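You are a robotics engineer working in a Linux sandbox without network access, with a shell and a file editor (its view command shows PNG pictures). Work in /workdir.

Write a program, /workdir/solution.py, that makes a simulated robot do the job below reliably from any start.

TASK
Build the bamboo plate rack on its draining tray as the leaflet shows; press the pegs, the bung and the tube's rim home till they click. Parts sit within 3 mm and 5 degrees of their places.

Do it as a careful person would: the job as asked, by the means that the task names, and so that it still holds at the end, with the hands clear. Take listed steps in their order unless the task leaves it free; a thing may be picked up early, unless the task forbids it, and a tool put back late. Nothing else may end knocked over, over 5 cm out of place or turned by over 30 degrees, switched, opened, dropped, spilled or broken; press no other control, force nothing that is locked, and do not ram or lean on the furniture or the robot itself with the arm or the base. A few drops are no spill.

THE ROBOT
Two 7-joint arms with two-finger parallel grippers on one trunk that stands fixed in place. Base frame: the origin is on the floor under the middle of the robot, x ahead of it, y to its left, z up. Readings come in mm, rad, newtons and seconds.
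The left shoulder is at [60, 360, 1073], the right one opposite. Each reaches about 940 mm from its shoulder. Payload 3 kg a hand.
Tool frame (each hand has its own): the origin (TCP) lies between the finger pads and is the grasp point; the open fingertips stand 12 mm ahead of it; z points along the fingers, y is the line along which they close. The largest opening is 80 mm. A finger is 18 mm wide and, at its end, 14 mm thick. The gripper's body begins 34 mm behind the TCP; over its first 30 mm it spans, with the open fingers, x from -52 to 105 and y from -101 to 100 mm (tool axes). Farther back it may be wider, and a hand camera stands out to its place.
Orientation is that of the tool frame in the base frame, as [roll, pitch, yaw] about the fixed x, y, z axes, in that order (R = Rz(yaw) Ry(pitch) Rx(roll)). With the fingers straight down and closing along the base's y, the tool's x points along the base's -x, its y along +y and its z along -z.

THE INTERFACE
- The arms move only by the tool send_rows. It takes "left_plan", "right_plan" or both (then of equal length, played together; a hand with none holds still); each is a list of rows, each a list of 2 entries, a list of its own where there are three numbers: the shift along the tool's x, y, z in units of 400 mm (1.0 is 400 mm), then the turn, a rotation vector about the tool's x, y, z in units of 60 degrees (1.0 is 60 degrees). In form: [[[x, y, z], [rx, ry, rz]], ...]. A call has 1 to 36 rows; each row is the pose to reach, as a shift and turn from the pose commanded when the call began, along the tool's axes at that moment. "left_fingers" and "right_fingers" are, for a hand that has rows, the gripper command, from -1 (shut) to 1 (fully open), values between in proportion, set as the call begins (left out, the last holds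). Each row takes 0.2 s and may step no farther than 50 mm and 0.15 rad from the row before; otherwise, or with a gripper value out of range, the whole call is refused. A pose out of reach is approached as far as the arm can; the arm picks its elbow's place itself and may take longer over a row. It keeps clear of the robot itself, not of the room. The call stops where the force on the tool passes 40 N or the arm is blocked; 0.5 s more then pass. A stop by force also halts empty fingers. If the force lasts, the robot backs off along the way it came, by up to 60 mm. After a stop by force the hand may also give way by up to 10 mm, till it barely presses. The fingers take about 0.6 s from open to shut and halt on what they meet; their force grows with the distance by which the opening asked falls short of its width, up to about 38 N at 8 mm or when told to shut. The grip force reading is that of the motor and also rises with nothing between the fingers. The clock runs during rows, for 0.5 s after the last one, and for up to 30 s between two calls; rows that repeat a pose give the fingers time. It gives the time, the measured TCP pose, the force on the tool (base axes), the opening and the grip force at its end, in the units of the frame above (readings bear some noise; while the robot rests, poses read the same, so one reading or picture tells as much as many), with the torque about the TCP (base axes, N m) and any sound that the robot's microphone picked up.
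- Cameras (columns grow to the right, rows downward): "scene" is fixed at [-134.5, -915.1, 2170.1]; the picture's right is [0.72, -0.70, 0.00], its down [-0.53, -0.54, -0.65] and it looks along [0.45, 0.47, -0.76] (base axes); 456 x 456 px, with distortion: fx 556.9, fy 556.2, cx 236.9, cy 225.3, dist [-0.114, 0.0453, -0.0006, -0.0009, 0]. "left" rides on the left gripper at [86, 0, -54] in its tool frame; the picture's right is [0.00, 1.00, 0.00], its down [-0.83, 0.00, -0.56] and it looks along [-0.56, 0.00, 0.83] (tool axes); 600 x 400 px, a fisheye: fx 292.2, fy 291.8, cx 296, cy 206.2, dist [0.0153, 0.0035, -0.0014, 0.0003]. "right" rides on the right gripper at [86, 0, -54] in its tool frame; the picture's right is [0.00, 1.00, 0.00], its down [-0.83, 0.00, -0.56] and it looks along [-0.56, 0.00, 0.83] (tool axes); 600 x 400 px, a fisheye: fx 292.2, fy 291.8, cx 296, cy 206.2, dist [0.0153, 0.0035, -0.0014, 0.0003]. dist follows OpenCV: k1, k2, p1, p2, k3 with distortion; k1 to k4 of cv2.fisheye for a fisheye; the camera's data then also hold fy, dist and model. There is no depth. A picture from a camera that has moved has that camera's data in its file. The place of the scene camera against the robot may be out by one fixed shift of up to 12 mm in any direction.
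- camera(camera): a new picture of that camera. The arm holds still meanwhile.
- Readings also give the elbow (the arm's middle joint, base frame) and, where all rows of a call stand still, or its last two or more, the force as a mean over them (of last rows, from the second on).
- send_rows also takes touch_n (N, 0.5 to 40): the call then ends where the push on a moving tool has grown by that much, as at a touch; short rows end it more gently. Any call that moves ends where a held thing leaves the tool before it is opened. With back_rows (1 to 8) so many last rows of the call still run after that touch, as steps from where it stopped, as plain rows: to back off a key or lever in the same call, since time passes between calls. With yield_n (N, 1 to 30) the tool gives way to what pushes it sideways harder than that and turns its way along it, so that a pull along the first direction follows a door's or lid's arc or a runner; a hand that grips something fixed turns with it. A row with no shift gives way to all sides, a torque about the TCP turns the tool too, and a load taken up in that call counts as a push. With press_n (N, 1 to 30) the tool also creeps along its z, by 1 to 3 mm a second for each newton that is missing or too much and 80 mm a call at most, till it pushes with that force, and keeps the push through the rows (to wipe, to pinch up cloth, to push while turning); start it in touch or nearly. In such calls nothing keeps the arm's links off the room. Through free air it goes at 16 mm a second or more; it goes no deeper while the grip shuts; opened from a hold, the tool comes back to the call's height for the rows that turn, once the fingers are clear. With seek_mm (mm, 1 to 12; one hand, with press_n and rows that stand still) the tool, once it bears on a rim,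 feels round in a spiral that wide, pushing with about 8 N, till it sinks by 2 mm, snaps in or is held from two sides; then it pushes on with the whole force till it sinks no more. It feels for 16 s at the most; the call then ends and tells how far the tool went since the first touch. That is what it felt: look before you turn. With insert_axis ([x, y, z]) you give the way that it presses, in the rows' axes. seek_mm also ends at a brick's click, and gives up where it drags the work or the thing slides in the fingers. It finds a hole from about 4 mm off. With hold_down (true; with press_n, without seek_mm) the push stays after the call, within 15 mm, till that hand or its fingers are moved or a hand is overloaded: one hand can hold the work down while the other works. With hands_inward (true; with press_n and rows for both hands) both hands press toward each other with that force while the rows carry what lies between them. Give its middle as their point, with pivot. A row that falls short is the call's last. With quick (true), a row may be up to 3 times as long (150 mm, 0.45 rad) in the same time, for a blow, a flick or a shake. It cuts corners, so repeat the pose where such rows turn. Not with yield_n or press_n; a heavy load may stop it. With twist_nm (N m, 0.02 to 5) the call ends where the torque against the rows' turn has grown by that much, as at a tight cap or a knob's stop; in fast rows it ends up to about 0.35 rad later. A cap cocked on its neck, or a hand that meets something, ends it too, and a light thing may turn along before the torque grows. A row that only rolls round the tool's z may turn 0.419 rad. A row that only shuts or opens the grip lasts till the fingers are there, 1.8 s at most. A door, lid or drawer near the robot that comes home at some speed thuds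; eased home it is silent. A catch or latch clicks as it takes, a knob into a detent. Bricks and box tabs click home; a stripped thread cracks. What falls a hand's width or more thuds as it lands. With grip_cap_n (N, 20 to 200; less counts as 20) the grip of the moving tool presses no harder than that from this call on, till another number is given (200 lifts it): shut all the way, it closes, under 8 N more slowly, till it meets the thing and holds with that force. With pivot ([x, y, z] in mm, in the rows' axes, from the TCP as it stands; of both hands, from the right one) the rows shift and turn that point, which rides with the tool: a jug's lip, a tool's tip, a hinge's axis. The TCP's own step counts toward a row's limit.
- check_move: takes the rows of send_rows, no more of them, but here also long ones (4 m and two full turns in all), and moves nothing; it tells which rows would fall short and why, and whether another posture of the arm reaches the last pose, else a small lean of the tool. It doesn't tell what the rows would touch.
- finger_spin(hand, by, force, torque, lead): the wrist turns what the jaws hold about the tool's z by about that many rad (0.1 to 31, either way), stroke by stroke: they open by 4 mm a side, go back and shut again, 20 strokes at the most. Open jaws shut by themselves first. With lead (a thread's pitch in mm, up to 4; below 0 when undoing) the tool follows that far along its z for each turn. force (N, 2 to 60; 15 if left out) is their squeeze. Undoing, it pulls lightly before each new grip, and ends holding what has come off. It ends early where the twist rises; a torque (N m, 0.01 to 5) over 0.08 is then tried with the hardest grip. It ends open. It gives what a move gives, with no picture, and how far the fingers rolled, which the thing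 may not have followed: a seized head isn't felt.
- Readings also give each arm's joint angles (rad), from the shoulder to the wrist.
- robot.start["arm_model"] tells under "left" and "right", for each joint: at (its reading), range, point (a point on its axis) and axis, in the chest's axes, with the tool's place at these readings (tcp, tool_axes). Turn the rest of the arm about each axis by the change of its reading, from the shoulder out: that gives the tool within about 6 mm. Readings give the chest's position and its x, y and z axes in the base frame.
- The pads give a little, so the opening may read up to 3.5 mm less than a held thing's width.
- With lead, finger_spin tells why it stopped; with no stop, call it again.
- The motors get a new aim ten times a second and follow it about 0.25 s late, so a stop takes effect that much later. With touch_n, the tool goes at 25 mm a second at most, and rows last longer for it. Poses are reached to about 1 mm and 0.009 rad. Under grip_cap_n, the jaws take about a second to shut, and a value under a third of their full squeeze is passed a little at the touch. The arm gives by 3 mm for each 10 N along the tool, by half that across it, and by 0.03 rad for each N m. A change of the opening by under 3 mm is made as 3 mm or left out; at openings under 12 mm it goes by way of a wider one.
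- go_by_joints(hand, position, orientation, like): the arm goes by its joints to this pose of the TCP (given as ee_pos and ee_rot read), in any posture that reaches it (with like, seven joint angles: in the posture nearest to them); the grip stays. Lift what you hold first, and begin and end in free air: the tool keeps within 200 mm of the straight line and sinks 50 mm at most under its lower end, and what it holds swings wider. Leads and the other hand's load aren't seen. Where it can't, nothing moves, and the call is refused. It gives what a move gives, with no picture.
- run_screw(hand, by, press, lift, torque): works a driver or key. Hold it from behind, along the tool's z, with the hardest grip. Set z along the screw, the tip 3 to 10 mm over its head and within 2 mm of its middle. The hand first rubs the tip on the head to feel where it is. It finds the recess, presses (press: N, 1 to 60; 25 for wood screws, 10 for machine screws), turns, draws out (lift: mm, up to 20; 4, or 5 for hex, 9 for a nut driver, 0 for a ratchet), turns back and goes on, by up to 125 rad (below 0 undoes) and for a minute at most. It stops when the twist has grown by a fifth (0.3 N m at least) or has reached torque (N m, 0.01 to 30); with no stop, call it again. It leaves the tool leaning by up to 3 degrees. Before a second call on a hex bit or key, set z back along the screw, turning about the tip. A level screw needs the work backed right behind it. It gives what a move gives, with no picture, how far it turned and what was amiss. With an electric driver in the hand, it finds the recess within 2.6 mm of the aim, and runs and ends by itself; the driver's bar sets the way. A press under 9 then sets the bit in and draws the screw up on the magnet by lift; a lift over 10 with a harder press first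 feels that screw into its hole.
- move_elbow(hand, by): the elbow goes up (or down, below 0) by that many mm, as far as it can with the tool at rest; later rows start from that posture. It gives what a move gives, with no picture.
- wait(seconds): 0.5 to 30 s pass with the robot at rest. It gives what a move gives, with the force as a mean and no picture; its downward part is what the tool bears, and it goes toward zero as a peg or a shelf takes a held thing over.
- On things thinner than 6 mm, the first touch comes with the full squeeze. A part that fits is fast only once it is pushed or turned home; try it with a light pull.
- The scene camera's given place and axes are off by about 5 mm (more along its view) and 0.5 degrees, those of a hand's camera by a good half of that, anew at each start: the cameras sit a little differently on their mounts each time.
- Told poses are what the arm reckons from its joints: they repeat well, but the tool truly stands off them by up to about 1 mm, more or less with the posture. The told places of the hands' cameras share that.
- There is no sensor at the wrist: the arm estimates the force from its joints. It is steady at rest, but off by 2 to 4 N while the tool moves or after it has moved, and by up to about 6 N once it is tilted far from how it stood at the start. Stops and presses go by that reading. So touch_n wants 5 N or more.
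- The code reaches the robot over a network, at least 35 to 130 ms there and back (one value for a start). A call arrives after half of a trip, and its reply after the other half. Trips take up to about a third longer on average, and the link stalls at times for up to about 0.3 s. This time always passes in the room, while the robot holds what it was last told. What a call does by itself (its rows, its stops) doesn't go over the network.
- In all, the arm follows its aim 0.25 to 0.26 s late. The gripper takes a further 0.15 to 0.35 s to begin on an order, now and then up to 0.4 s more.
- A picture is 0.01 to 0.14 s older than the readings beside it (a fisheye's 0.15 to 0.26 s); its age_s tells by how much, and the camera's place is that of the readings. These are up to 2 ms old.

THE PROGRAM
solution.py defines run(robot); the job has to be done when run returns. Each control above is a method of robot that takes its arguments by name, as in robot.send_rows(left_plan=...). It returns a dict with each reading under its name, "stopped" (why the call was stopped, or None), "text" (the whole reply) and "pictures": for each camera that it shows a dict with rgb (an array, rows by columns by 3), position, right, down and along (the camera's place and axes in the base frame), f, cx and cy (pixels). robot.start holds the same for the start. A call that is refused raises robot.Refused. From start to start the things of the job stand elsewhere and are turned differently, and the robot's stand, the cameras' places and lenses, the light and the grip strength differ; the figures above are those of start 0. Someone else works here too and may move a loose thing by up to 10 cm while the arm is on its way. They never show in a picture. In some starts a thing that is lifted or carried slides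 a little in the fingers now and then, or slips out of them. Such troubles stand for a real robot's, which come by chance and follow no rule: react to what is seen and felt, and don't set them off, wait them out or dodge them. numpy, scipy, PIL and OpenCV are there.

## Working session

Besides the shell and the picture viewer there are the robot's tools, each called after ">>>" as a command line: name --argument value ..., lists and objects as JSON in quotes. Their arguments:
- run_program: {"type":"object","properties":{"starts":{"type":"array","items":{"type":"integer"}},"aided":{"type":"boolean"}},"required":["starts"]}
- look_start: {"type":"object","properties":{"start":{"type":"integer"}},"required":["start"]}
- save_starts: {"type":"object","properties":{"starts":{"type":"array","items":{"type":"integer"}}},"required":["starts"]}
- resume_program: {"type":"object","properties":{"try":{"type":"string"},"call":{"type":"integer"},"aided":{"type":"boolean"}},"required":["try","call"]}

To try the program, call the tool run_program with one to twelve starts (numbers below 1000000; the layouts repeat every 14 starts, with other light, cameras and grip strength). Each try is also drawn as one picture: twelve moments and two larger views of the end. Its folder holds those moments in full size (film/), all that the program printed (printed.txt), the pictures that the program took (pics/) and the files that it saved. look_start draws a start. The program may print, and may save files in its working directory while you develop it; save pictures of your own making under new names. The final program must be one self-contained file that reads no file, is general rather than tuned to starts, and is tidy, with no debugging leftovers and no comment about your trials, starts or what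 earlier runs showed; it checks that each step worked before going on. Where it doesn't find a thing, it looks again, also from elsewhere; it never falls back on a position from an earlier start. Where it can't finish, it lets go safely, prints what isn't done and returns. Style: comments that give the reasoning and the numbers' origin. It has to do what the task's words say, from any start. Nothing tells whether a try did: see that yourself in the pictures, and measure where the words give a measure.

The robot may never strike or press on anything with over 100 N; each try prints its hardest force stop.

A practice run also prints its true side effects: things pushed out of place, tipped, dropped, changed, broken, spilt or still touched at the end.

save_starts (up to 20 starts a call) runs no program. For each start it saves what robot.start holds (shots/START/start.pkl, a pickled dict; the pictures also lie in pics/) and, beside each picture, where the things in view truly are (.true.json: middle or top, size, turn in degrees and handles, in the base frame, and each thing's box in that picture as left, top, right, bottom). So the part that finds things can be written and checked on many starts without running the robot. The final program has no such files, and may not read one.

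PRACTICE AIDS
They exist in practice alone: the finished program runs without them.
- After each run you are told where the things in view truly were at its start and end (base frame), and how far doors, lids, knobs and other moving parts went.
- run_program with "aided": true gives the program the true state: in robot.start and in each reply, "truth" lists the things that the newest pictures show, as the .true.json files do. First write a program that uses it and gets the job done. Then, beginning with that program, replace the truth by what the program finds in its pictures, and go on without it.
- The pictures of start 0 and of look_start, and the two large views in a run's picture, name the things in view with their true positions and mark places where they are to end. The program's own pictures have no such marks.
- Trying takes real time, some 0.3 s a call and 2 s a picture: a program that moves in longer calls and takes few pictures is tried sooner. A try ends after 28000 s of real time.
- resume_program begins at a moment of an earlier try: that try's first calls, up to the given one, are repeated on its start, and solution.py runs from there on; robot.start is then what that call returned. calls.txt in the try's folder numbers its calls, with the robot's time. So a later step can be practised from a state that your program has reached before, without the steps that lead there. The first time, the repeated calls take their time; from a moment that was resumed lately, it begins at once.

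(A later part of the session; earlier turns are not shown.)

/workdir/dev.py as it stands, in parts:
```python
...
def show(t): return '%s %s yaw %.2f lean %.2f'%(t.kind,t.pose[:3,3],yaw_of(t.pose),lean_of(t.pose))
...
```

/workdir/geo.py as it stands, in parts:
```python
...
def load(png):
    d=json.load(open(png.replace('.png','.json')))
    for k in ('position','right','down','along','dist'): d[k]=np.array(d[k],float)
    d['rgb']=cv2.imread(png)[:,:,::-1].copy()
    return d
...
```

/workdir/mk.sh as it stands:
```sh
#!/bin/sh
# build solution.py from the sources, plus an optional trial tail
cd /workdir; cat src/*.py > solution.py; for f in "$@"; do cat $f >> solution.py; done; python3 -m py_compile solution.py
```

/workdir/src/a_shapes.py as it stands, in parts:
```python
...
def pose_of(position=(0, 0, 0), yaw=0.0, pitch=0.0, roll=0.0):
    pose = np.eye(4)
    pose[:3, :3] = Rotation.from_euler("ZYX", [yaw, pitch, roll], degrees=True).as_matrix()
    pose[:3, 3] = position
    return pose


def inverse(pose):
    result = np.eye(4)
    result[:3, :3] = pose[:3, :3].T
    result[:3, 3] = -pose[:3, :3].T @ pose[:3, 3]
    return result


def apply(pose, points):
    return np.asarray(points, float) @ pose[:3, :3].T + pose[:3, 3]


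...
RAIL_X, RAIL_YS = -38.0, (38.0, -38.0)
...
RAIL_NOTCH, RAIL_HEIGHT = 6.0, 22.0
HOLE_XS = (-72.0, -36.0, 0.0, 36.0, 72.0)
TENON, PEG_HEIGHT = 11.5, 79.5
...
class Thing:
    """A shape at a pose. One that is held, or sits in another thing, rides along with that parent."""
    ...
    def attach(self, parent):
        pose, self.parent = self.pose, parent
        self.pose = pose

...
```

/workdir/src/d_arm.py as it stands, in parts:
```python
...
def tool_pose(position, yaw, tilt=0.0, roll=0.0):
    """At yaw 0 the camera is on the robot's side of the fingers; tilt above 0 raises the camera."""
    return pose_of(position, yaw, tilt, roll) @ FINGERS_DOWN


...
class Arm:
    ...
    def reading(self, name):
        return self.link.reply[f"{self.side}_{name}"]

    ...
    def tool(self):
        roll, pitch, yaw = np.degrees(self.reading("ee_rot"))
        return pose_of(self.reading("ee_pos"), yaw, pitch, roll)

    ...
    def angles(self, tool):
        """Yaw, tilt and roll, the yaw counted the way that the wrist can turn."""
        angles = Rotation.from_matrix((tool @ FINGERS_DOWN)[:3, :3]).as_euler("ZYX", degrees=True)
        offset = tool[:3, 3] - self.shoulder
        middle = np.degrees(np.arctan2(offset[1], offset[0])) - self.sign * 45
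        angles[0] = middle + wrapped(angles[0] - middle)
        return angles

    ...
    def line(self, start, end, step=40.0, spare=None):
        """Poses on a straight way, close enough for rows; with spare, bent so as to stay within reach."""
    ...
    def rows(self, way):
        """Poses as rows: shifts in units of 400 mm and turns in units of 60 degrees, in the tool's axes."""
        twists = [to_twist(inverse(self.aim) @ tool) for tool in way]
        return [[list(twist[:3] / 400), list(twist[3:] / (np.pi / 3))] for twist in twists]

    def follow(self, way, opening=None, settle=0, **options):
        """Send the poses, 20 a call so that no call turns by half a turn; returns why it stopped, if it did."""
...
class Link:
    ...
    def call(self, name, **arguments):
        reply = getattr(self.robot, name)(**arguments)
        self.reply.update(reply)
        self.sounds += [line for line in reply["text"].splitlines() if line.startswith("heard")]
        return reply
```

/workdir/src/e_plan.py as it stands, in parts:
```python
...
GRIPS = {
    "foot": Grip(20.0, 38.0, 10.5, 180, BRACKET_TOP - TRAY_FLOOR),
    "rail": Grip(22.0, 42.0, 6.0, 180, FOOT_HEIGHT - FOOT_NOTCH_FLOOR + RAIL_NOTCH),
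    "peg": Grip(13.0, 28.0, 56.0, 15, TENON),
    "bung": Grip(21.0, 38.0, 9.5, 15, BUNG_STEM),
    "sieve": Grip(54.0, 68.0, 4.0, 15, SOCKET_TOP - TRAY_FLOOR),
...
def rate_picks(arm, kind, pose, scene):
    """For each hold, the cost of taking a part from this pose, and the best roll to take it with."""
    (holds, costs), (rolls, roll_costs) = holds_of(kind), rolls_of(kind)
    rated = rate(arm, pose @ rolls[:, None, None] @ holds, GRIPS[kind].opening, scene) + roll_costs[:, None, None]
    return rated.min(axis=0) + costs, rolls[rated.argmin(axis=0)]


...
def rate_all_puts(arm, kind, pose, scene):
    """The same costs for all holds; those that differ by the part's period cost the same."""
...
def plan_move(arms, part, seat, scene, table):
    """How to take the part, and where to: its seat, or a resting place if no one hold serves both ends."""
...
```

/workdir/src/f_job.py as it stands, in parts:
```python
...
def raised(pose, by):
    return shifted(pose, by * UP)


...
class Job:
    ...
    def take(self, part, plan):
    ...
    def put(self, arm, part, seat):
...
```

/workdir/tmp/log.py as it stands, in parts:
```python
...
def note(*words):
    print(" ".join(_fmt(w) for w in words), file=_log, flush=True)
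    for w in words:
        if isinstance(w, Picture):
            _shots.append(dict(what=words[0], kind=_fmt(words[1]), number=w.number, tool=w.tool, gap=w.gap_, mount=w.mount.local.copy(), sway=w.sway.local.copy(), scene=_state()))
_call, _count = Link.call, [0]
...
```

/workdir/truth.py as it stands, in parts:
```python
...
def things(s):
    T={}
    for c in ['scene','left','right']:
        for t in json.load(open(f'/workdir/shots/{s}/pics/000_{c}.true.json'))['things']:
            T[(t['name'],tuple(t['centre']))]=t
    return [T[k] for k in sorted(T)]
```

```bash
cd /workdir; cat runs/016*/out.txt | cut -c1-300
```

```text
[0. 0. 0.] {} [709.9  11.  845.8] [ 0.3 -0.9 -0.7] 12.2 []
[-0.1 -0.1 -0.3] {} [709.9  10.9 845.8] [ 0.4 -1.  -0.7] 12.2 []
[  0   0 -15] {'touch_n': 7} [710.2  11.1 831.6] [ 1.  -1.   2.6] 12.2 []
[0 0 0] {'press_n': 18} [711.3  12.2 831.2] [-0.4 -2.5 17.1] 12.2 []
[ 0  0 22] {} [710.1  10.2 842.5] [ 0.3  0.3 -0.5] 12.2 []
[0.  0.  3.5] {} [710.1  10.4 846.5] [ 0.4 -0.1  0.8] 12.2 []
[  1.3 -35.4  -1. ] {} [711.1 -25.  845.1] [ 1.5 -0.2  0.6] 12.2 []
[ 0.3 -0.1  0.4] {} [711.1 -24.9 845. ] [ 1.3 -0.3  0.6] 12.2 []
[  0   0 -15] {'touch_n': 7} [712.2 -24.8 842.5] [ 1.2 -1.6  2.3] 12.2 ['stopped in row 7 (right hand): the force on the tool changed by as much as was asked; the commanded ']
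[0 0 0] {'seek_mm': 3, 'press_n': 10} [714.1 -24.  830. ] [-2.6  1.3  8.1] 12.2 ['the right tool went since the first touch: [2.5, 0.6, -1.3]']
[0 0 0] {'press_n': 18} [715.  -24.  829.8] [-4.1  0.6 17.8] 12.2 []
[ 0  0 22] {} [714.1 -26.3 840.9] [1.8 0.2 0.9] 12.2 []
[0.  0.  5.1] {} [714.5 -26.  845.5] [1.5 1.4 0.7] 12.2 []
[ -1.5 -35.    0. ] {} [712.7 -60.3 845.7] [ 1.  -1.5  1.3] 12.2 []
[ 0.3 -0.7 -0.2] {} [713.1 -61.3 845.7] [ 0.9 -1.8  1.8] 12.2 []
[  0   0 -15] {'touch_n': 7} [713.5 -61.2 841.7] [ 1.3 -0.9  1.3] 12.2 ['stopped in row 9 (right hand): the force on the tool changed by as much as was asked; the commanded ']
[0 0 0] {'seek_mm': 3, 'press_n': 10} [714.  -59.8 839.4] [1.9 0.4 7.1] 12.2 ['the right tool went since the first touch: [0.8, 1.5, -2.2]']
[0 0 0] {'press_n': 18} [715.5 -58.5 838.7] [ 2.5  0.6 18.1] 12.2 []
[ 0  0 22] {} [712.7 -59.8 848.9] [ 0.3 -0.4  1.3] 12.2 []
[ 0.   0.  -2.9] {} [712.8 -59.7 846.1] [0.2 0.2 1.1] 12.2 []
[  1.8 -37.2  -0.6] {} [714.5 -97.3 845.8] [ 2.  -1.5  1.2] 12.2 []
[ 0.1  0.3 -0.3] {} [714.6 -97.2 845.9] [ 1.9 -1.3  1.5] 12.2 []
[  0   0 -15] {'touch_n': 7} [715.2 -96.7 839.6] [ 0.5 -0.5  1.4] 12.2 ['stopped in row 11 (right hand): the force on the tool changed by as much as was asked; the commanded']
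[0 0 0] {'seek_mm': 3, 'press_n': 10} [715.4 -97.8 835.5] [2.7 3.2 8.5] 12.2 ['the right tool went since the first touch: [0.0, -1.2, -3.8]']
[0 0 0] {'press_n': 18} [716.9 -97.  834.3] [ 2.8  3.7 17.8] 12.2 []
[ 0  0 22] {} [ 714.5 -100.1  846.2] [-0.5 -1.  -0.3] 12.2 []
[ 0.   0.  -0.2] {} [ 714.6 -100.   846.4] [-0.4 -1.3 -0.4] 12.2 []
[  1.6 -32.9  -0.9] {} [ 716.6 -132.5  845.1] [-0.5 -0.4  1.5] 12.2 []
[-0.4 -0.4  0.4] {} [ 715.3 -132.9  845.9] [-0.2 -0.6  1.2] 12.2 []
[  0   0 -15] {'touch_n': 7} [ 715.5 -132.6  834.2] [ 0.4 -2.   6.8] 12.2 []
[0 0 0] {'press_n': 18} [ 718.7 -129.1  830.7] [ 3.5  4.1 17.5] 12.2 []
[ 0  0 22] {} [ 715.4 -133.5  841. ] [ 0.5 -0.6  0.4] 12.2 []
[0. 0. 5.] {} [ 715.4 -133.4  845.9] [ 1.1 -1.1  0.2] 12.2 []
```

```bash
cd /workdir; cat > tmp/resume.py <<'EOF'


def restore(robot, folder, number):
    """development only: the job's state as it was at a logged picture"""
    start = pickle.load(open("/workdir/shots/0/start.pkl", "rb"))
    robot.start.setdefault("arm_model", start["arm_model"])
    job = Job(robot)
    shots = [s for s in pickle.load(open(f"/workdir/runs/{folder}/shots.pkl", "rb")) if s["number"] <= number]
    arms = {arm.side: arm for arm in job.arms}
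    last = shots[-1]
    job.scene = [Thing(k, pose) for k, pose, _ in last["scene"]]
    for t, (k, pose, par) in zip(job.scene, last["scene"]):
        if par is not None: t.attach(arms[par] if isinstance(par, str) else job.scene[par])
    job.tray = job.scene[0]
    if "mounts" in last:
        for arm in job.arms: arm.mount.local = last["mounts"][arm.side]
        job.table = last["table"]; job.working = arms.get(last["working"])
    else:
        arm = min(job.arms, key=lambda a: np.linalg.norm(a.tool - last["tool"])); arm.mount.local = last["mount"]; job.working = arm
        job.table = np.float32([[520, -600], [1000, -600], [1000, 600], [520, 600]])[:, None]
    _count[0] = number
    return job
EOF
cat > tmp/exp2.py <<'EOF'


def _run(robot):
    job = restore(robot, "014_start1", 169)
    holder = [t for t in job.scene if t.kind == "holder"][0]
    rails = [t for t in job.scene if t.kind == "rail"]
    rails.sort(key=lambda r: -r.local[1, 3])
    def peg_near(x, y): return min([t for t in job.scene if t.kind == "peg"], key=lambda t: np.hypot(t.pose[0, 3] - x, t.pose[1, 3] - y))
    def do(xy, rail, i):
        part = peg_near(*xy)
        local = inverse(rail.local) @ pose_of((RAIL_X + HOLE_XS[i], rail.local[1, 3], 0)); 
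        seat = Thing("peg", rail.pose @ pose_of((36 * round(local[0, 3] / 36), 0, RAIL_HEIGHT - TENON)), parent=rail)
        note("=== peg from", xy, "to", seat.pose[:3, 3])
        for _ in range(3):
            plan, goal = plan_move(job.arms, part, seat, job.scene, job.table)
            note("plan", plan.cost)
            if job.take(part, plan): break
        job.put(plan.arm, part, seat)
    do((860, -326), rails[0], 4)
    do((812, -366), rails[1], 0)
    do((681, -355), rails[1], 1)
EOF
./mk.sh tmp/log.py tmp/resume.py tmp/exp2.py
```

```text
(no output)
```

>>> resume_program --try "014_start1" --call 169

```text
start 1: the program ran to its end; ended at 463 s after 44 calls; force stops 0; side effects: none; picture: runs/017_start1/film.png
truly, at the start (base frame, mm): draining tray middle [749.0, -100.0, 751.0], turned -88.0 degrees; rack foot middle [597.0, 28.0, 752.0], turned -105.0 degrees; rack rail middle [793.0, 184.0, 751.0], turned -8.0 degrees; rack foot middle [735.0, 126.0, 752.0], turned 2.0 degrees; rack rail middle [888.0, 377.0, 751.0], turned -147.0 degrees; drain sieve middle [562.0, -290.0, 744.0], turned -8.0 degrees; chopstick tube middle [705.0, -525.0, 792.0], turned -17.0 degrees; rack peg middle [684.0, -311.0, 784.0], turned -95.0 degrees; rack peg middle [728.0, -315.0, 784.0], turned -95.0 degrees; rack peg middle [772.0, -318.0, 784.0], turned -95.0 degrees; rack peg middle [816.0, -322.0, 784.0], turned -95.0 degrees; rack peg middle [860.0, -326.0, 784.0], turned -95.0 degrees; rack peg middle [681.0, -355.0, 784.0], turned -95.0 degrees; rack peg middle [725.0, -359.0, 784.0], turned -95.0 degrees; rack peg middle [769.0, -362.0, 784.0], turned -95.0 degrees; rack peg middle [812.0, -366.0, 784.0], turned -95.0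 degrees
truly, at the end (base frame, mm): draining tray middle [751.0, -99.0, 751.0], turned -88.0 degrees; rack foot middle [747.0, 35.0, 756.0], turned -178.0 degrees; rack rail middle [789.0, -59.0, 765.0], turned -88.0 degrees; rack foot middle [754.0, -157.0, 756.0], turned 2.0 degrees; rack rail middle [712.0, -62.0, 765.0], turned 92.0 degrees; drain sieve middle [562.0, -290.0, 744.0], turned -8.0 degrees; chopstick tube middle [705.0, -525.0, 792.0], turned -17.0 degrees; rack peg middle [786.0, 13.0, 804.0], turned -58.0 degrees; rack peg middle [787.0, -23.0, 804.0], turned -88.0 degrees; rack peg middle [789.0, -59.0, 804.0], turned -103.0 degrees; rack peg middle [790.0, -94.0, 804.0], turned 17.0 degrees; rack peg middle [791.0, -131.0, 804.0], turned -119.0 degrees; rack peg middle [711.0, -26.0, 804.0], turned 11.0 degrees; rack peg middle [722.0, -360.0, 784.0], turned -95.0 degrees; rack peg middle [766.0, -364.0, 784.0], turned -95.0 degrees; rack peg middle [710.0, 10.0, 804.0], turned 3.0 degrees
```

```bash
cd /workdir; ./lg 017 220 | grep -v ^refit
```

```text
=== peg from (860 -326) to [790.54 -132.31 763.49]
plan 0.06
gripped peg 12.20 ([0.17 -0.26 0.01] [-0.3 -0. 0.25])
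sight peg ([-0.4 0.33 -0.03] [-0.45 -0.28 0. ]) ([-0.04 0.78 -0. ] [-0. -0. -0.27]) (1.00 12.81) (0.99 151.06) pic177
ready ([-0.03 -0.15 13.27] [-0.2 0.18 0.1 ])
 #179 t391.1 send r n15 {'touch_n': 7} p[790.6 -131. 845. ] F[0.5 -0.8 1.3] gap12.2 row 8: TOUCH
lowered peg ([-0.25 -0.39 11.07] [-0.2 0.18 0.1 ]) True
 #180 t394.9 send r n4 {'seek_mm': 3, 'press_n': 10} p[789.8 -132.3 838.2] F[0.5 -0.6 1.5] gap12.2 the right tool went since the first touch: [-1.1, -1.1, -6.5] | row 4: it sank and bears again, or is held from two sides
sought peg ([0.03 1.13 4.27] [-0.2 0.03 0.17])
 #181 t399.6 send r n19 {'touch_n': 28} p[791.3 -131.2 833.7] F[2. -0.5 3.1] gap12.2 heard: snap | row 19: TOUCH
pressed peg ([-1.01 -0.8 -0.23] [-0.4 0.22 0.33]) (heard: snap)
placed peg ([0.15 0.01 0.1 ] [0.55 -0.44 0. ]) (1.00 10.82) pic184
=== peg from (812 -366) to [709.22 7.87 763.5 ]
plan 0.00
gripped peg 12.20 ([-0.13 -0.1 -0.01] [-0.02 -0.17 0.13])
sight peg ([1.21 -0.5 -0.04] [-0.15 0.48 0. ]) ([-0.14 0.43 -0. ] [0. -0. -0.11]) (0.79 20.05) (0.89 97.23) pic193
ready ([-0.13 0.38 13.16] [0.09 0.06 -0.07])
lowered peg ([-0.33 0.49 -0.14] [0.17 0.22 -0.01]) False
 #196 t429.7 send r n19 {'touch_n': 28} p[711.1 12.5 829. ] F[0.3 -1.8 2.9] gap12.2 row 15: TOUCH
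pressed peg ([-2.27 1.66 -2.54] [0.09 0.38 -0.07]) ()
placed peg ([0.24 0.02 -0.28] [0.09 0.04 0. ]) (0.82 20.66) pic199
=== peg from (681 -355) to [709.98 -27.3 763.5 ]
plan 0.00
gripped peg 12.20 ([0.17 0.11 0.49] [-0.09 -0.23 0.02])
sight peg ([1.17 -1.07 -0.16] [0.71 1.16 -0. ]) ([0.13 -0.08 -0. ] [0. -0. 0.07]) (1.00 16.54) (0.97 93.43) pic207
ready ([0.16 -0.19 14.09] [0.03 -0.12 -0.17])
lowered peg ([0.03 -0.24 -0.01] [0.03 -0.12 -0.17]) False
pressed peg ([-2.56 3.14 -10.54] [0.55 0.32 -0.28]) ()
placed peg ([-0.33 -0.5 -0.42] [-0.06 0.22 -0. ]) (0.96 22.16) pic213
```

```bash
cd /workdir; cat > tmp/exp2.py <<'EOF'


def _run(robot):
    job = restore(robot, "014_start1", 185)
    GRIPS["peg"] = GRIPS["peg"]._replace(period=360)
    rails = [t for t in job.scene if t.kind == "rail"]
    rails.sort(key=lambda r: -r.local[1, 3])
    def peg_near(x, y): return min([t for t in job.scene if t.kind == "peg"], key=lambda t: np.hypot(t.pose[0, 3] - x, t.pose[1, 3] - y))
    def do(xy, rail, i, yaw):
        part = peg_near(*xy)
        part.pose = pose_of(part.pose[:3, 3], -95)
        local = inverse(rail.local) @ pose_of((RAIL_X + HOLE_XS[i], rail.local[1, 3], 0)); 
        at = apply(rail.pose, (36 * round(local[0, 3] / 36), 0, RAIL_HEIGHT - TENON))
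        seat = Thing("peg", pose_of(at, yaw), parent=rail)
        note("=== peg from", xy, "to", seat.pose[:3, 3], yaw)
        for _ in range(3):
            plan, goal = plan_move(job.arms, part, seat, job.scene, job.table)
            note("plan", plan.cost, plan.arm.angles(part.pose @ plan.hold))
            if job.take(part, plan): break
        job.put(plan.arm, part, seat)
    do((856, -370), rails[1], 0, 3)
    do((681, -355), rails[1], 1, 93)
    do((769, -362), rails[1], 2, 3)
    do((860, -326), rails[1], 3, -87)
    do((725, -359), rails[1], 4, 93)
EOF
./mk.sh tmp/log.py tmp/resume.py tmp/exp2.py
```

```text
(no output)
```

>>> resume_program --try "014_start1" --call 185

```text
start 1: the program ran to its end; ended at 569 s after 76 calls; force stops 0; side effects: none; picture: runs/018_start1/film.png
truly, at the start (base frame, mm): draining tray middle [749.0, -100.0, 751.0], turned -88.0 degrees; rack foot middle [597.0, 28.0, 752.0], turned -105.0 degrees; rack rail middle [793.0, 184.0, 751.0], turned -8.0 degrees; rack foot middle [735.0, 126.0, 752.0], turned 2.0 degrees; rack rail middle [888.0, 377.0, 751.0], turned -147.0 degrees; drain sieve middle [562.0, -290.0, 744.0], turned -8.0 degrees; chopstick tube middle [705.0, -525.0, 792.0], turned -17.0 degrees; rack peg middle [684.0, -311.0, 784.0], turned -95.0 degrees; rack peg middle [728.0, -315.0, 784.0], turned -95.0 degrees; rack peg middle [772.0, -318.0, 784.0], turned -95.0 degrees; rack peg middle [816.0, -322.0, 784.0], turned -95.0 degrees; rack peg middle [860.0, -326.0, 784.0], turned -95.0 degrees; rack peg middle [681.0, -355.0, 784.0], turned -95.0 degrees; rack peg middle [725.0, -359.0, 784.0], turned -95.0 degrees; rack peg middle [769.0, -362.0, 784.0], turned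 -95.0 degrees; rack peg middle [812.0, -366.0, 784.0], turned -95.0 degrees
truly, at the end (base frame, mm): draining tray middle [752.0, -98.0, 751.0], turned -88.0 degrees; rack foot middle [748.0, 36.0, 756.0], turned -178.0 degrees; rack rail middle [790.0, -58.0, 765.0], turned -88.0 degrees; rack foot middle [755.0, -156.0, 756.0], turned 2.0 degrees; rack rail middle [714.0, -61.0, 765.0], turned 92.0 degrees; drain sieve middle [562.0, -290.0, 744.0], turned -8.0 degrees; chopstick tube middle [705.0, -525.0, 792.0], turned -17.0 degrees; rack peg middle [788.0, 14.0, 804.0], turned -58.0 degrees; rack peg middle [789.0, -22.0, 804.0], turned -88.0 degrees; rack peg middle [790.0, -58.0, 804.0], turned -103.0 degrees; rack peg middle [792.0, -93.0, 804.0], turned 17.0 degrees; rack peg middle [715.0, -96.0, 804.0], turned -86.0 degrees; rack peg middle [713.0, -24.0, 804.0], turned 93.0 degrees; rack peg middle [717.0, -132.0, 804.0], turned 94.0 degrees; rack peg middle [715.0, -59.0, 804.0], turned 3.0 degrees; rack peg middle [793.0, -130.0, 804.0], turned 17.0 degrees
```

```bash
cd /workdir; ./lg 018 220 | grep -v -E '^(refit|gripped|sight|ready|placed)'
```

```text
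=== peg from (856 -370) to [710.27 8.09 763.52] 3
plan 0.24 [100. 20. 0.]
 #196 t426.2 send r n16 {'touch_n': 7} p[710.2 10.9 841.4] F[0.3 1. 3. ] gap12.2 row 10: TOUCH
lowered peg ([0.1 0.12 8.1 ] [0.06 -0.13 -0.09]) True
 #197 t430.6 send r n19 {'touch_n': 28} p[711.8 11.6 833.1] F[-2.8 -2. 21.8] gap12.2 heard: snap
pressed peg ([2.26 0.94 -0.22] [0.23 -0.55 -0.01]) (heard: snap)
=== peg from (681 -355) to [710.35 -26.34 763.51] 93
plan 0.06 [-50. 0. -0.]
lowered peg ([0.1 -0.07 -0.26] [0.03 -0.06 0.17]) False
 #213 t468.5 send r n19 {'touch_n': 28} p[711.2 -23.9 825.6] F[-0.2 -3.2 5.3] gap12.2 row 17: TOUCH
pressed peg ([-0.61 -1.87 -6.03] [-0.5 0.06 0.06]) ()
=== peg from (769 -362) to [712.68 -61.68 763.53] 3
plan 0.00 [-35. -0. -0.]
 #227 t496.0 send r n16 {'touch_n': 7} p[714. -58.9 837.7] F[-0.8 -1.1 0.8] gap12.2 row 14: TOUCH
lowered peg ([0.32 -0.15 5.26] [-0.01 -0.25 0.01]) True
 #228 t500.4 send r n19 {'touch_n': 28} p[716. -56.7 831.4] F[-2. -1.8 25.9] gap12.2 heard: snap
pressed peg ([3.04 2.31 -1.06] [0.3 -0.75 0.02]) (heard: snap)
=== peg from (860 -326) to [715.52 -98.04 763.55] -87
plan 0.07 [115. 20. 0.]
lowered peg ([-0.09 0.24 0.13] [0.17 -0.1 -0.01]) False
 #242 t529.3 send r n19 {'touch_n': 28} p[716.5 -96. 826.4] F[0.3 -2.5 3.7] gap12.2 row 19: TOUCH
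pressed peg ([-0.93 1.93 -6.87] [0.61 -0.11 0.19]) ()
=== peg from (725 -359) to [717.2 -133.62 763.56] 93
plan 0.00 [-65. -0. -0.]
lowered peg ([-0.18 0.02 -0.13] [0.21 -0.02 -0.12]) False
pressed peg ([-0.55 -2.27 -10.42] [-0.13 0.11 -0.17]) ()
```

```bash
cd /workdir; python3 - <<'EOF'
import pickle,numpy as np
np.set_printoptions(precision=3,suppress=True,linewidth=200)
s=pickle.load(open('shots/0/start.pkl','rb'))
for side in ('left','right'):
    m=s['arm_model'][side]
    for k,v in m.items(): print(side,k,np.array(v).tolist() if k not in('point','axis') else np.round(v,2).tolist())
EOF
sed -n '/^find rail/,$p' runs/014_start0/log.txt | cut -c1-150
cat > tmp/exp3.py <<'EOF'


def _run(robot):
    job = restore(robot, "014_start0", 101)
    arm = job.arms[1]
    def J(): note(np.array(arm.reading("joint angles")), np.array(arm.reading("elbow")), arm.tool[:3, 3], arm.angles(arm.tool))
    J()
    way = arm.line(arm.tool, raised(arm.tool, 30)) + arm.line(raised(arm.tool, 30), tool_pose((808, -146, 804), 75), step=30)
    r = robot.check_move(right_plan=arm.rows(way)); note(r["text"]); note([k for k in r])
    arm.follow(way[:1]); J()
    r = job.link.call("move_elbow", hand="right", by=100); J(); note(r["text"][:200])
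    r = robot.check_move(right_plan=arm.rows(way[1:])); note(r["text"])
    for i in range(1, len(way), 2):
        arm.follow(way[i:i + 2]); J()
EOF
./mk.sh tmp/log.py tmp/resume.py tmp/exp3.py
```

```text
left at [0.35238, -0.16616, 0.09704, 2.24798, 0.01833, 1.05854, 0.43965]
left range [[-2.86234, 2.86234], [-1.72788, 1.72788], [-2.86234, 2.86234], [0.10472, 3.03687], [-2.86234, 2.86234], [-0.57596, 3.12414], [-3.64774, 2.07694]]
left point [[60.0, 360.0, 0.0], [60.0, 360.0, 0.0], [10.9, 378.0, 311.6], [84.2, 342.6, 325.2], [423.2, 181.8, 209.1], [423.2, 181.8, 209.1], [502.9, 144.3, 102.2]]
left axis [[0.0, 0.0, -1.0], [0.35, 0.94, 0.0], [0.16, -0.06, -0.99], [0.43, 0.9, 0.02], [-0.79, 0.37, 0.49], [0.42, 0.91, 0.0], [-0.0, 0.0, 1.0]]
left slides [False, False, False, False, False, False, False]
left tcp [502.9, 144.3, 2.2]
left tool_axes [[-1.0, -0.0007, -0.0005], [-0.0007, 1.0, -0.0002], [0.0005, -0.0002, -1.0]]
right at [0.01117, -0.53617, 0.01274, 2.61677, 0.00628, 1.06273, 0.01763]
right range [[-2.86234, 2.86234], [-1.72788, 1.72788], [-2.86234, 2.86234], [0.10472, 3.03687], [-2.86234, 2.86234], [-0.57596, 3.12414], [-3.64774, 2.07694]]
right point [[60.0, -360.0, 0.0], [60.0, -360.0, 0.0], [-101.4, -361.8, 271.7], [-30.5, -360.0, 313.8], [344.8, -352.4, 198.4], [344.8, -352.4, 198.4], [432.6, -350.8, 91.2]]
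right axis [[0.0, 0.0, 1.0], [-0.01, 1.0, 0.0], [-0.51, -0.01, 0.86], [-0.02, 1.0, -0.01], [0.87, 0.02, -0.49], [-0.02, 1.0, -0.0], [-0.0, -0.0, -1.0]]
right slides [False, False, False, False, False, False, False]
right tcp [432.4, -350.9, -8.8]
right tool_axes [[-1.0, -0.0014, 0.0019], [-0.0014, 1.0, -0.001], [-0.0019, -0.001, -1.0]]
find rail [569.07  82.37 740.  ] pic98
plan rail right 0.55 [87.21 -0.   -0.  ] [-75.   0.  18.] True
   #99 t329.5 send r n20 {'fingers': 0.05} p[565.7   7.6 850.4] F[-0.2  1.   0.8] gap41.8 
   #100 t330.8 send r n4 {'fingers': 0.05} p[566.    7.  802.9] F[ 0.8 -0.2  1.5] gap41.8 
refit rail ([ 0.43 -0.61  0.  ] [-0.   -0.   -0.06]) 0.98 236.19 pic101
   #102 t331.9 send r n2  p[566.2   7.2 789.9] F[0.2 0.  2.2] gap41.8 
   #103 t334.0 send r n8 {'touch_n': 10} p[566.2   8.  758.4] F[-0.2 -0.4  1.6] gap41.8 
   #104 t336.0 send r n5 {'fingers': -1.0} p[566.2   8.  758.4] F[-0.3 -0.5  1.6] gap21.8 
gripped rail 21.80 ([-0.15 -0.22 -0.4 ] [ 0.09  0.   -0.03])
   #105 t337.1 send r n3  p[566.    8.2 775.7] F[ 0.2  0.5 -1.8] gap21.8 
   #106 t340.1 send r n13  p[ 808.  -146.6  804.4] F[-0.4 -0.2 -0.1] gap21.8 right hand out of reach, approached as far as the arm can: row 10 (row 10
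```

>>> resume_program --try "014_start0" --call 105

```text
start 0: the program ran to its end; ended at 344 s after 9 calls; force stops 0; side effects: rack rail1 is still touched; picture: runs/019_start0/film.png
truly, at the start (base frame, mm): draining tray middle [781.0, -101.0, 751.0], turned -109.0 degrees; rack foot middle [652.0, 159.0, 752.0], turned -179.0 degrees; rack rail middle [743.0, 415.0, 751.0], turned 12.0 degrees; rack foot middle [771.0, 211.0, 752.0], turned 169.0 degrees; rack rail middle [684.0, 320.0, 751.0], turned -165.0 degrees; drain sieve middle [923.0, -425.0, 744.0], turned 175.0 degrees; chopstick tube middle [851.0, -526.0, 792.0], turned 49.0 degrees; rack peg middle [651.0, -349.0, 784.0], turned -82.0 degrees; rack peg middle [694.0, -343.0, 784.0], turned -82.0 degrees; rack peg middle [738.0, -336.0, 784.0], turned -82.0 degrees; rack peg middle [781.0, -330.0, 784.0], turned -82.0 degrees; rack peg middle [825.0, -323.0, 784.0], turned -82.0 degrees; rack peg middle [657.0, -393.0, 784.0], turned -82.0 degrees; rack peg middle [701.0, -386.0, 784.0], turned -82.0 degrees; rack peg middle [744.0, -380.0, 784.0], turned -82.0 degrees; rack peg middle [788.0, -373.0, 784.0], turned -82.0 degrees
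truly, at the end (base frame, mm): draining tray middle [783.0, -100.0, 751.0], turned -108.0 degrees; rack foot middle [825.0, 27.0, 756.0], turned -18.0 degrees; rack rail middle [743.0, 415.0, 751.0], turned 12.0 degrees; rack foot middle [765.0, -155.0, 756.0], turned 162.0 degrees; rack rail middle [827.0, -73.0, 796.0], turned 75.0 degrees; drain sieve middle [923.0, -425.0, 744.0], turned 175.0 degrees; chopstick tube middle [851.0, -526.0, 792.0], turned 49.0 degrees; rack peg middle [651.0, -349.0, 784.0], turned -82.0 degrees; rack peg middle [694.0, -343.0, 784.0], turned -82.0 degrees; rack peg middle [738.0, -336.0, 784.0], turned -82.0 degrees; rack peg middle [781.0, -330.0, 784.0], turned -82.0 degrees; rack peg middle [825.0, -323.0, 784.0], turned -82.0 degrees; rack peg middle [657.0, -393.0, 784.0], turned -82.0 degrees; rack peg middle [701.0, -386.0, 784.0], turned -82.0 degrees; rack peg middle [744.0, -380.0, 784.0], turned -82.0 degrees; rack peg middle [788.0, -373.0, 784.0], turned -82.0 degrees
```

```bash
cd /workdir; ./lg 019 420
```

```text
[2.83 -1.18 -2.07 1.8 -1.25 1.03 -0.22] [374.1 -385.1 1158. ] [566.1 8.3 775.8] [87.18 0.11 -0.09]
every row is in reach
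(stopped text every row is in reach pictures)
[2.8 -1.13 -2.02 1.82 -1.21 1.07 -0.23] [368.9 -390.9 1174.1] [566.1 7.7 806.7] [87.18 0.11 -0.09]
 #103 t338.9 move r n0 {'hand': 'right', 'by': 100} p[566.1 7.8 806.3] F[0.1 0.3 -0.7] gap21.8 right hand out of reach, approached as far as the arm can: row 1
[2.85 -1.06 -2.09 1.83 -1.12 1. -0.26] [363.1 -377.9 1192.9] [566.1 7.8 806.3] [87.18 0.11 -0.03]
time: 338.9
left_ee_pos: [400.0, 479.5, 1079.4]
left_ee_rot: [-3.139, 0.002, -3.14]
left_ft_force: [-0.3, -0.5, -0.4]
left_ft_torque: [0.21, 0.05, 0.04]
left_finger_gap: 41.8
left_grasp_force: 0.1
lef
every row is in reach
[2.8 -1.12 -2.07 1.73 -1.15 1.04 -0.32] [369.1 -394. 1174.3] [615. -23. 805.3] [84.49 -0.17 -0.03]
[2.79 -1.16 -2.09 1.61 -1.13 1.08 -0.4 ] [371.8 -398. 1161.2] [662.5 -54.2 804.8] [82.31 0. -0.09]
[2.81 -1.21 -2.11 1.45 -1.1 1.13 -0.49] [377.2 -393.9 1144.1] [711.7 -84.4 805. ] [79.9 0.23 0.21]
[2.85 -1.28 -2.12 1.25 -1.09 1.18 -0.58] [381.9 -382.8 1123. ] [759.9 -115.2 804.3] [77.73 0.11 -0.09]
[2.86 -1.64 -1.64 0.94 -1.58 1.48 -0.65] [384.8 -369. 1047. ] [807.8 -145.8 802.9] [74.92 -0.23 0.09]
```

```bash
cd /workdir; cat > tmp/exp3.py <<'EOF'


def _run(robot):
    job = restore(robot, "014_start0", 98)
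    arm = job.arms[1]
    def J(): note(np.array(arm.reading("joint angles")), np.array(arm.reading("elbow")), arm.tool[:3, 3], arm.angles(arm.tool))
    J()
    way = arm.line(arm.tool, tool_pose((566, 8, 950), 87))
    for i in range(0, len(way), 4):
        arm.follow(way[i:i + 4]); J()
    q = np.array(arm.reading("joint angles"))
    like = [q[0] - np.pi * np.sign(q[0]), -q[1], q[2] - np.pi * np.sign(q[2]), *q[3:]]
    note("like", np.array(like))
    r = job.link.call("go_by_joints", hand="right", position=list(arm.reading("ee_pos")), orientation=list(arm.reading("ee_rot")), like=[float(v) for v in like]); J()
    arm.aim = arm.tool
    way = arm.line(arm.tool, tool_pose((808, -146, 850), 75))
    for i in range(0, len(way), 3):
        arm.follow(way[i:i + 3]); J()
EOF
./mk.sh tmp/log.py tmp/resume.py tmp/exp3.py
```

```text
(no output)
```

>>> resume_program --try "014_start0" --call 98

```text
start 0: the program ran to its end; ended at 310 s after 8 calls; force stops 0; side effects: none; picture: runs/020_start0/film.png
truly, at the start (base frame, mm): draining tray middle [781.0, -101.0, 751.0], turned -109.0 degrees; rack foot middle [652.0, 159.0, 752.0], turned -179.0 degrees; rack rail middle [743.0, 415.0, 751.0], turned 12.0 degrees; rack foot middle [771.0, 211.0, 752.0], turned 169.0 degrees; rack rail middle [684.0, 320.0, 751.0], turned -165.0 degrees; drain sieve middle [923.0, -425.0, 744.0], turned 175.0 degrees; chopstick tube middle [851.0, -526.0, 792.0], turned 49.0 degrees; rack peg middle [651.0, -349.0, 784.0], turned -82.0 degrees; rack peg middle [694.0, -343.0, 784.0], turned -82.0 degrees; rack peg middle [738.0, -336.0, 784.0], turned -82.0 degrees; rack peg middle [781.0, -330.0, 784.0], turned -82.0 degrees; rack peg middle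 [825.0, -323.0, 784.0], turned -82.0 degrees; rack peg middle [657.0, -393.0, 784.0], turned -82.0 degrees; rack peg middle [701.0, -386.0, 784.0], turned -82.0 degrees; rack peg middle [744.0, -380.0, 784.0], turned -82.0 degrees; rack peg middle [788.0, -373.0, 784.0], turned -82.0 degrees
truly, at the end (base frame, mm): draining tray middle [783.0, -100.0, 751.0], turned -108.0 degrees; rack foot middle [825.0, 27.0, 756.0], turned -18.0 degrees; rack rail middle [743.0, 415.0, 751.0], turned 12.0 degrees; rack foot middle [765.0, -155.0, 756.0], turned 162.0 degrees; rack rail middle [569.0, 83.0, 751.0], turned 87.0 degrees; drain sieve middle [923.0, -425.0, 744.0], turned 175.0 degrees; chopstick tube middle [851.0, -526.0, 792.0], turned 49.0 degrees; rack peg middle [651.0, -349.0, 784.0], turned -82.0 degrees; rack peg middle [694.0, -343.0, 784.0], turned -82.0 degrees; rack peg middle [738.0, -336.0, 784.0], turned -82.0 degrees; rack peg middle [781.0, -330.0, 784.0], turned -82.0 degrees; rack peg middle [825.0, -323.0, 784.0], turned -82.0 degrees; rack peg middle [657.0, -393.0, 784.0], turned -82.0 degrees; rack peg middle [701.0, -386.0, 784.0], turned -82.0 degrees; rack peg middle [744.0, -380.0, 784.0], turned -82.0 degrees; rack peg middle [788.0, -373.0, 784.0], turned -82.0 degrees
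```

```bash
cd /workdir; cat runs/020*/log.txt | cut -c1-330
```

```text
[ 2.49 -0.61 -1.71  2.26 -1.52  0.9  -1.42] [ 260.  -410.1 1326.1] [524.9 -10.8 970.4] [180.11  33.98   0.09]
   #99 t296.3 send r n4  p[537.3  -5.  964.6] F[-1.1 -0.5  1.7] gap41.8 
[ 2.69 -0.67 -1.82  2.06 -1.23  1.15 -1.2 ] [ 285.2 -380.  1309.1] [537.3  -5.  964.6] [153.3   24.41  -0.09]
   #100 t297.7 send r n4  p[548.6   0.5 958.9] F[-0.4  0.7  1.5] gap41.8 
[ 2.79 -0.75 -1.89  1.89 -1.03  1.27 -0.92] [ 307.1 -368.  1287.1] [548.6   0.5 958.9] [126.83  14.67  -0.09]
   #101 t299.0 send r n4  p[561.5   5.2 952.5] F[0.2 0.6 1.1] gap41.8 
[ 2.79 -0.79 -1.93  1.82 -0.87  1.21 -0.58] [ 316.9 -373.1 1273.7] [561.5   5.2 952.5] [100.19   4.87   0.21]
   #102 t300.0 send r n2  p[566.6   7.8 949.5] F[-0.5  0.  -0.1] gap41.8 
[ 2.75 -0.8  -1.93  1.85 -0.83  1.12 -0.38] [ 316.9 -382.1 1273. ] [566.6   7.8 949.5] [86.78 -0.11 -0.03]
like [-0.39  0.8   1.21  1.85 -0.83  1.12 -0.38]
   #103 t306.1 go_b r n0 {'hand': 'right', 'position': [566.6, 7.8, 949.5], 'orientation': [-3.141, 0.002, -1.627], 'like': [-0.38959265358979334, 0.796, 1.2095926535897932, 1.847, -0.834, 1.121, -0.382]} p[566.6   7.9 949.4] F[1.  1.1 0.4] gap41.8 
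[-0.37  0.76  1.17  1.85 -0.79  1.09 -0.4 ] [ 312.1 -375.8 1280.2] [566.6   7.9 949.4] [86.78 -0.17  0.09]
   #104 t307.7 send r n3  p[657.3 -50.  912.9] F[-0.6 -0.3  0.2] gap41.8 
[-0.34  0.89  1.04  1.66 -0.84  1.11 -0.49] [ 339.  -384.1 1240.1] [657.3 -50.  912.9] [82.31 -0.23  0.03]
   #105 t308.8 send r n3  p[ 748.1 -107.5  874.9] F[-0.1 -0.6  1.1] gap41.8 
[-0.26  1.05  0.91  1.34 -0.84  1.16 -0.62] [ 366.  -373.2 1186.9] [ 748.1 -107.5  874.9] [77.78  0.06  0.09]
   #106 t309.8 send r n2  p[ 807.6 -146.4  851.1] F[ 0.4 -0.1  1.4] gap41.8 
[-0.15  1.21  0.83  1.   -0.82  1.23 -0.74] [ 380.9 -347.8 1134.1] [ 807.6 -146.4  851.1] [75.09 -0.11 -0.02]
```

```bash
cd /workdir; cat >> dev.py <<'EOF'
class FakeLink:
    def __init__(s):
        st=pickle.load(open('/workdir/shots/0/start.pkl','rb'))
        class R: start=st
        s.robot=R; s.reply=dict(st)
def fake_arms():
    l=FakeLink(); return [Arm(l,'left'),Arm(l,'right')]
def scene_of(run,index=-1):
    s=pickle.load(open(sorted(glob.glob(f'/workdir/runs/{run}*/shots.pkl'))[0],'rb'))[index]
    scene=[Thing(k,pose) for k,pose,_ in s['scene']]
    for t,(k,pose,par) in zip(scene,s['scene']):
        if isinstance(par,int): t.attach(scene[par])
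    return scene
EOF
cat > tmp/t8.py <<'EOF'
from dev import *
arms=fake_arms(); sc=scene_of('014_start2')
for t in sc: print(show(t))
rail=max([t for t in sc if t.kind=='rail'],key=lambda r:r.local[1,3])
for x in HOLE_XS:
    seat=rail.pose@pose_of((x,0,RAIL_HEIGHT-TENON))
    for a in arms: print(seat[:3,3],a.side,rate_all_puts(a,'peg',seat,sc).min(axis=0))
for t in sc:
    if t.kind=='peg': print(t.pose[:3,3],rate_picks(arms[1],'peg',t.pose,[o for o in sc if o is not t])[0].min(axis=0))
EOF
./py tmp/t8.py
```

```text
tray [763.58 -64.97 740.01] yaw -91.05 lean 0.02
leaflet [ 982. -160.  740.] yaw 0.00 lean 0.00
tube [ 630.37 -368.9   740.  ] yaw 12.55 lean 0.00
holder [ 828.04 -306.72  740.  ] yaw -0.69 lean 0.00
peg [ 739.78 -327.67  743.49] yaw -0.69 lean 0.00
peg [803.78  44.29 763.46] yaw 44.00 lean 0.50
peg [ 783.78 -328.19  743.5 ] yaw -0.69 lean 0.00
peg [ 784.31 -284.2   743.5 ] yaw -0.69 lean 0.00
peg [ 827.78 -328.72  743.5 ] yaw -0.69 lean 0.00
peg [ 828.31 -284.72  743.5 ] yaw -0.69 lean 0.00
peg [ 871.77 -329.25  743.5 ] yaw -0.69 lean 0.00
peg [ 872.3  -285.25  743.5 ] yaw -0.69 lean 0.00
peg [ 915.77 -329.78  743.5 ] yaw -0.69 lean 0.00
peg [ 916.3  -285.78  743.5 ] yaw -0.69 lean 0.00
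rail [802.01 -27.71 753.01] yaw 89.00 lean 0.02
rail [725.92 -26.4  753.03] yaw -91.13 lean 0.02
foot [764.19  68.78 743.04] yaw -0.96 lean 0.02
foot [ 763.65 -123.35  743.  ] yaw -0.83 lean 0.02
bung [ 709.8  -186.27  742.99] yaw -76.06 lean 0.02
rim [ 548.77 -250.14  740.  ] yaw 160.94 lean 0.00
sieve [ 581.05 -150.16  740.  ] yaw -4.47 lean 0.00
[800.76 -99.7  763.5 ] left [ inf  inf 0.55 0.06 0.   0.  ]
[800.76 -99.7  763.5 ] right [0.11 0.   0.   0.   0.   0.  ]
[801.38 -63.71 763.5 ] left [ inf 0.42 0.   0.   0.   0.  ]
[801.38 -63.71 763.5 ] right [0.71 0.   0.   0.   0.   0.  ]
[802.01 -27.71 763.51] left [ inf 0.01 0.   0.   0.   0.  ]
[802.01 -27.71 763.51] right [inf  0.  0.  0.  0.  0.]
[802.64   8.28 763.52] left [ inf 1.14 0.91 0.81 0.78 0.77]
[802.64   8.28 763.52] right [inf inf inf inf inf inf]
[803.26  44.28 763.53] left [ inf 0.23 0.23 0.23 0.23 0.23]
[803.26  44.28 763.53] right [ inf 0.35 0.23 0.23 0.23 0.23]
[ 739.78 -327.67  743.49] [0.   0.06 0.11 0.17 0.24 0.41]
[803.78  44.29 763.46] [ inf 0.26 0.11 0.17 0.24 0.3 ]
[ 783.78 -328.19  743.5 ] [0.   0.09 0.18 0.28 0.42 0.45]
[ 784.31 -284.2   743.5 ] [0.   0.06 0.11 0.19 0.27 0.34]
[ 827.78 -328.72  743.5 ] [0.   0.09 0.22 0.42 0.43 0.46]
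[ 828.31 -284.72  743.5 ] [0.   0.09 0.28 0.35 0.86 1.17]
[ 871.77 -329.25  743.5 ] [ inf 0.09 0.46 0.54 1.05 1.86]
[ 872.3  -285.25  743.5 ] [ inf 0.1  0.28 0.35 0.88  inf]
[ 915.77 -329.78  743.5 ] [ inf 1.04 0.49 0.55 1.06  inf]
[ 916.3  -285.78  743.5 ] [ inf 1.11 0.4  0.35 0.88  inf]
```

```bash
cd /workdir; cat truth.py; python3 - <<'EOF'
import sys; sys.path.insert(0,'/workdir')
from truth import *
for s in range(14):
    T=things(s)
    print(s, end=' ')
    print(T if s==0 else '')
    break
EOF
```

```text
import json
def things(s):
    T={}
    for c in ['scene','left','right']:
        for t in json.load(open(f'/workdir/shots/{s}/pics/000_{c}.true.json'))['things']:
            T[(t['name'],tuple(t['centre']))]=t
    return [T[k] for k in sorted(T)]
0 [{'name': 'chopstick tube', 'centre': [851.0, -526.0, 792.0], 'size': [54.0, 54.0, 105.0], 'yaw': 49.0, 'tilt': 0, 'foot_top_z': [740.0, 845.0], 'box': [188, 291, 230, 349]}, {'name': 'drain sieve', 'centre': [923.0, -425.0, 744.0], 'size': [54.0, 54.0, 9.0], 'yaw': 175.0, 'tilt': 0, 'foot_top_z': [740.0, 749.0], 'box': [251, 314, 275, 329]}, {'name': 'draining tray', 'centre': [781.0, -101.0, 751.0], 'size': [330.0, 190.0, 23.0], 'yaw': -109.0, 'tilt': 0, 'foot_top_z': [740.0, 763.0], 'box': [327, 223, 496, 322]}, {'name': 'rack foot', 'centre': [652.0, 159.0, 752.0], 'size': [150.0, 20.0, 24.0], 'yaw': -179.0, 'tilt': 0, 'foot_top_z': [740.0, 764.0], 'box': [517, 195, 557, 259]}, {'name': 'rack foot', 'centre': [771.0, 211.0, 752.0], 'size': [150.0, 20.0, 24.0], 'yaw': 169.0, 'tilt': 0, 'foot_top_z': [740.0, 764.0], 'box': [506, 238, 551, 293]}, {'name': 'rack peg', 'centre': [651.0, -349.0, 784.0], 'size': [13.0, 13.0, 80.0], 'yaw': -82.0, 'tilt': 0, 'foot_top_z': [744.0, 823.0], 'box': [291, 232, 300, 267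]}, {'name': 'rack peg', 'centre': [657.0, -393.0, 784.0], 'size': [13.0, 13.0, 80.0], 'yaw': -82.0, 'tilt': 0, 'foot_top_z': [744.0, 823.0], 'box': [262, 235, 274, 270]}, {'name': 'rack peg', 'centre': [694.0, -343.0, 784.0], 'size': [13.0, 13.0, 80.0], 'yaw': -82.0, 'tilt': 0, 'foot_top_z': [744.0, 823.0], 'box': [296, 251, 304, 286]}, {'name': 'rack peg', 'centre': [701.0, -386.0, 784.0], 'size': [13.0, 13.0, 80.0], 'yaw': -82.0, 'tilt': 0, 'foot_top_z': [744.0, 823.0], 'box': [268, 254, 278, 289]}, {'name': 'rack peg', 'centre': [738.0, -336.0, 784.0], 'size': [13.0, 13.0, 80.0], 'yaw': -82.0, 'tilt': 0, 'foot_top_z': [744.0, 823.0], 'box': [300, 269, 308, 302]}, {'name': 'rack peg', 'centre': [744.0, -380.0, 784.0], 'size': [13.0, 13.0, 80.0], 'yaw': -82.0, 'tilt': 0, 'foot_top_z': [744.0, 823.0], 'box': [273, 272, 283, 304]}, {'name': 'rack peg', 'centre': [781.0, -330.0, 784.0], 'size': [13.0, 13.0, 80.0], 'yaw': -82.0, 'tilt': 0, 'foot_top_z': [744.0, 823.0], 'box': [302, 285, 311, 317]}, {'name': 'rack peg', 'centre': [788.0, -373.0, 784.0], 'size': [13.0, 13.0, 80.0], 'yaw': -82.0, 'tilt': 0, 'foot_top_z': [744.0, 823.0], 'box': [278, 286, 287, 319]}, {'name': 'rack peg', 'centre': [825.0, -323.0, 784.0], 'size': [13.0, 13.0, 80.0], 'yaw': -82.0, 'tilt': 0, 'foot_top_z': [744.0, 823.0], 'box': [306, 299, 314, 329]}, {'name': 'rack rail', 'centre': [684.0, 320.0, 751.0], 'size': [226.0, 22.0, 22.0], 'yaw': -165.0, 'tilt': 0, 'foot_top_z': [740.0, 762.0], 'box': [553, 194, 591, 272]}, {'name': 'rack rail', 'centre': [743.0, 415.0, 751.0], 'size': [226.0, 22.0, 22.0], 'yaw': 12.0, 'tilt': 0, 'foot_top_z': [740.0, 762.0], 'box': [561, 215, 600, 283]}]
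```

```bash
cd /workdir; python3 - <<'EOF'
import sys,json; sys.path.insert(0,'/workdir')
from truth import *
import numpy as np
for s in range(14):
    T=things(s)
    g=lambda n:[(int(t['centre'][0]),int(t['centre'][1]),int(t['yaw'])) for t in T if n in t['name']]
    p=np.array(g('peg'))
    print(s,'tray',g('tray'),'pegs',len(p),p.mean(0).round() if len(p) else '', 'x',p[:,0].min(),p[:,0].max(),'tube',g('tube'),'sieve',g('sieve'))
EOF
```

```text
0 tray [(781, -101, -109)] pegs 9 [ 731. -357.  -82.] x 651 825 tube [(851, -526, 49)] sieve [(923, -425, 175)]
1 tray [(749, -100, -88)] pegs 9 [ 761. -337.  -95.] x 681 860 tube [(705, -525, -17)] sieve [(562, -290, -8)]
2 tray [(762, -68, -91)] pegs 9 [ 818. -305.  -91.] x 739 916 tube [(629, -369, -37)] sieve [(580, -150, 30)]
3 tray [(761, -61, -87)] pegs 9 [ 719. -314. -106.] x 637 818 tube [(882, -451, -58)] sieve [(638, -488, 161)]
4 tray [(763, -51, -179)] pegs 9 [ 797. -373.  -68.] x 717 880 tube [(892, -231, -20)] sieve [(583, -537, -25)]
5 tray [(701, 44, -97)] pegs 9 [ 740. -219.  -96.] x 659 839 tube [(744, -371, 99)] sieve [(564, -224, 99)]
6 tray [(717, 95, 15)] pegs 9 [ 759. -110.  -92.] x 680 857 tube [(579, -156, 121)] sieve [(742, -355, 59)]
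7 tray [(788, -101, -80)] pegs 9 [ 815. -377.  -81.] x 735 908 tube [(576, -459, -38)] sieve [(631, -367, 140)]
8 tray [(758, 36, -91)] pegs 9 [ 750. -193.  -90.] x 672 848 tube [(819, -418, 54)] sieve [(699, -350, -119)]
9 tray [(744, -44, 99)] pegs 9 [ 706. -352.  -97.] x 625 806 tube [(929, -390, -138)] sieve [(570, -227, -149)]
10 tray [(788, 2, -78)] pegs 9 [ 714. -249.  -92.] x 635 812 tube [(844, -416, -60)] sieve [(603, -461, 57)]
11 tray [(766, -76, 174)] pegs 9 [ 690. -283.  -74.] x 610 779 tube [(771, -439, -71)] sieve [(684, -437, 36)]
12 tray [(764, 93, -8)] pegs 9 [ 747. -222.  -92.] x 668 845 tube [(957, -329, 111)] sieve [(921, -418, -144)]
13 tray [(747, -4, -88)] pegs 9 [ 766. -287.  -76.] x 685 856 tube [(769, -429, -165)] sieve [(586, -444, -50)]
```

```bash
cd /workdir; ls pics | head; ls runs/002_start1/pics | head -30; ls runs/003_start1/pics | head -30
```

```text
000_left.json
000_left.png
000_right.json
000_right.png
000_scene.json
000_scene.png
000_left.json
000_left.png
000_right.json
000_right.png
000_scene.json
000_scene.png
006_right.json
006_right.png
008_right.json
008_right.png
010_right.json
010_right.png
013_right.json
013_right.png
015_right.json
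015_right.png
017_right.json
017_right.png
019_right.json
019_right.png
022_right.json
022_right.png
024_right.json
024_right.png
026_right.json
026_right.png
030_right.json
030_right.png
032_right.json
032_right.png
```

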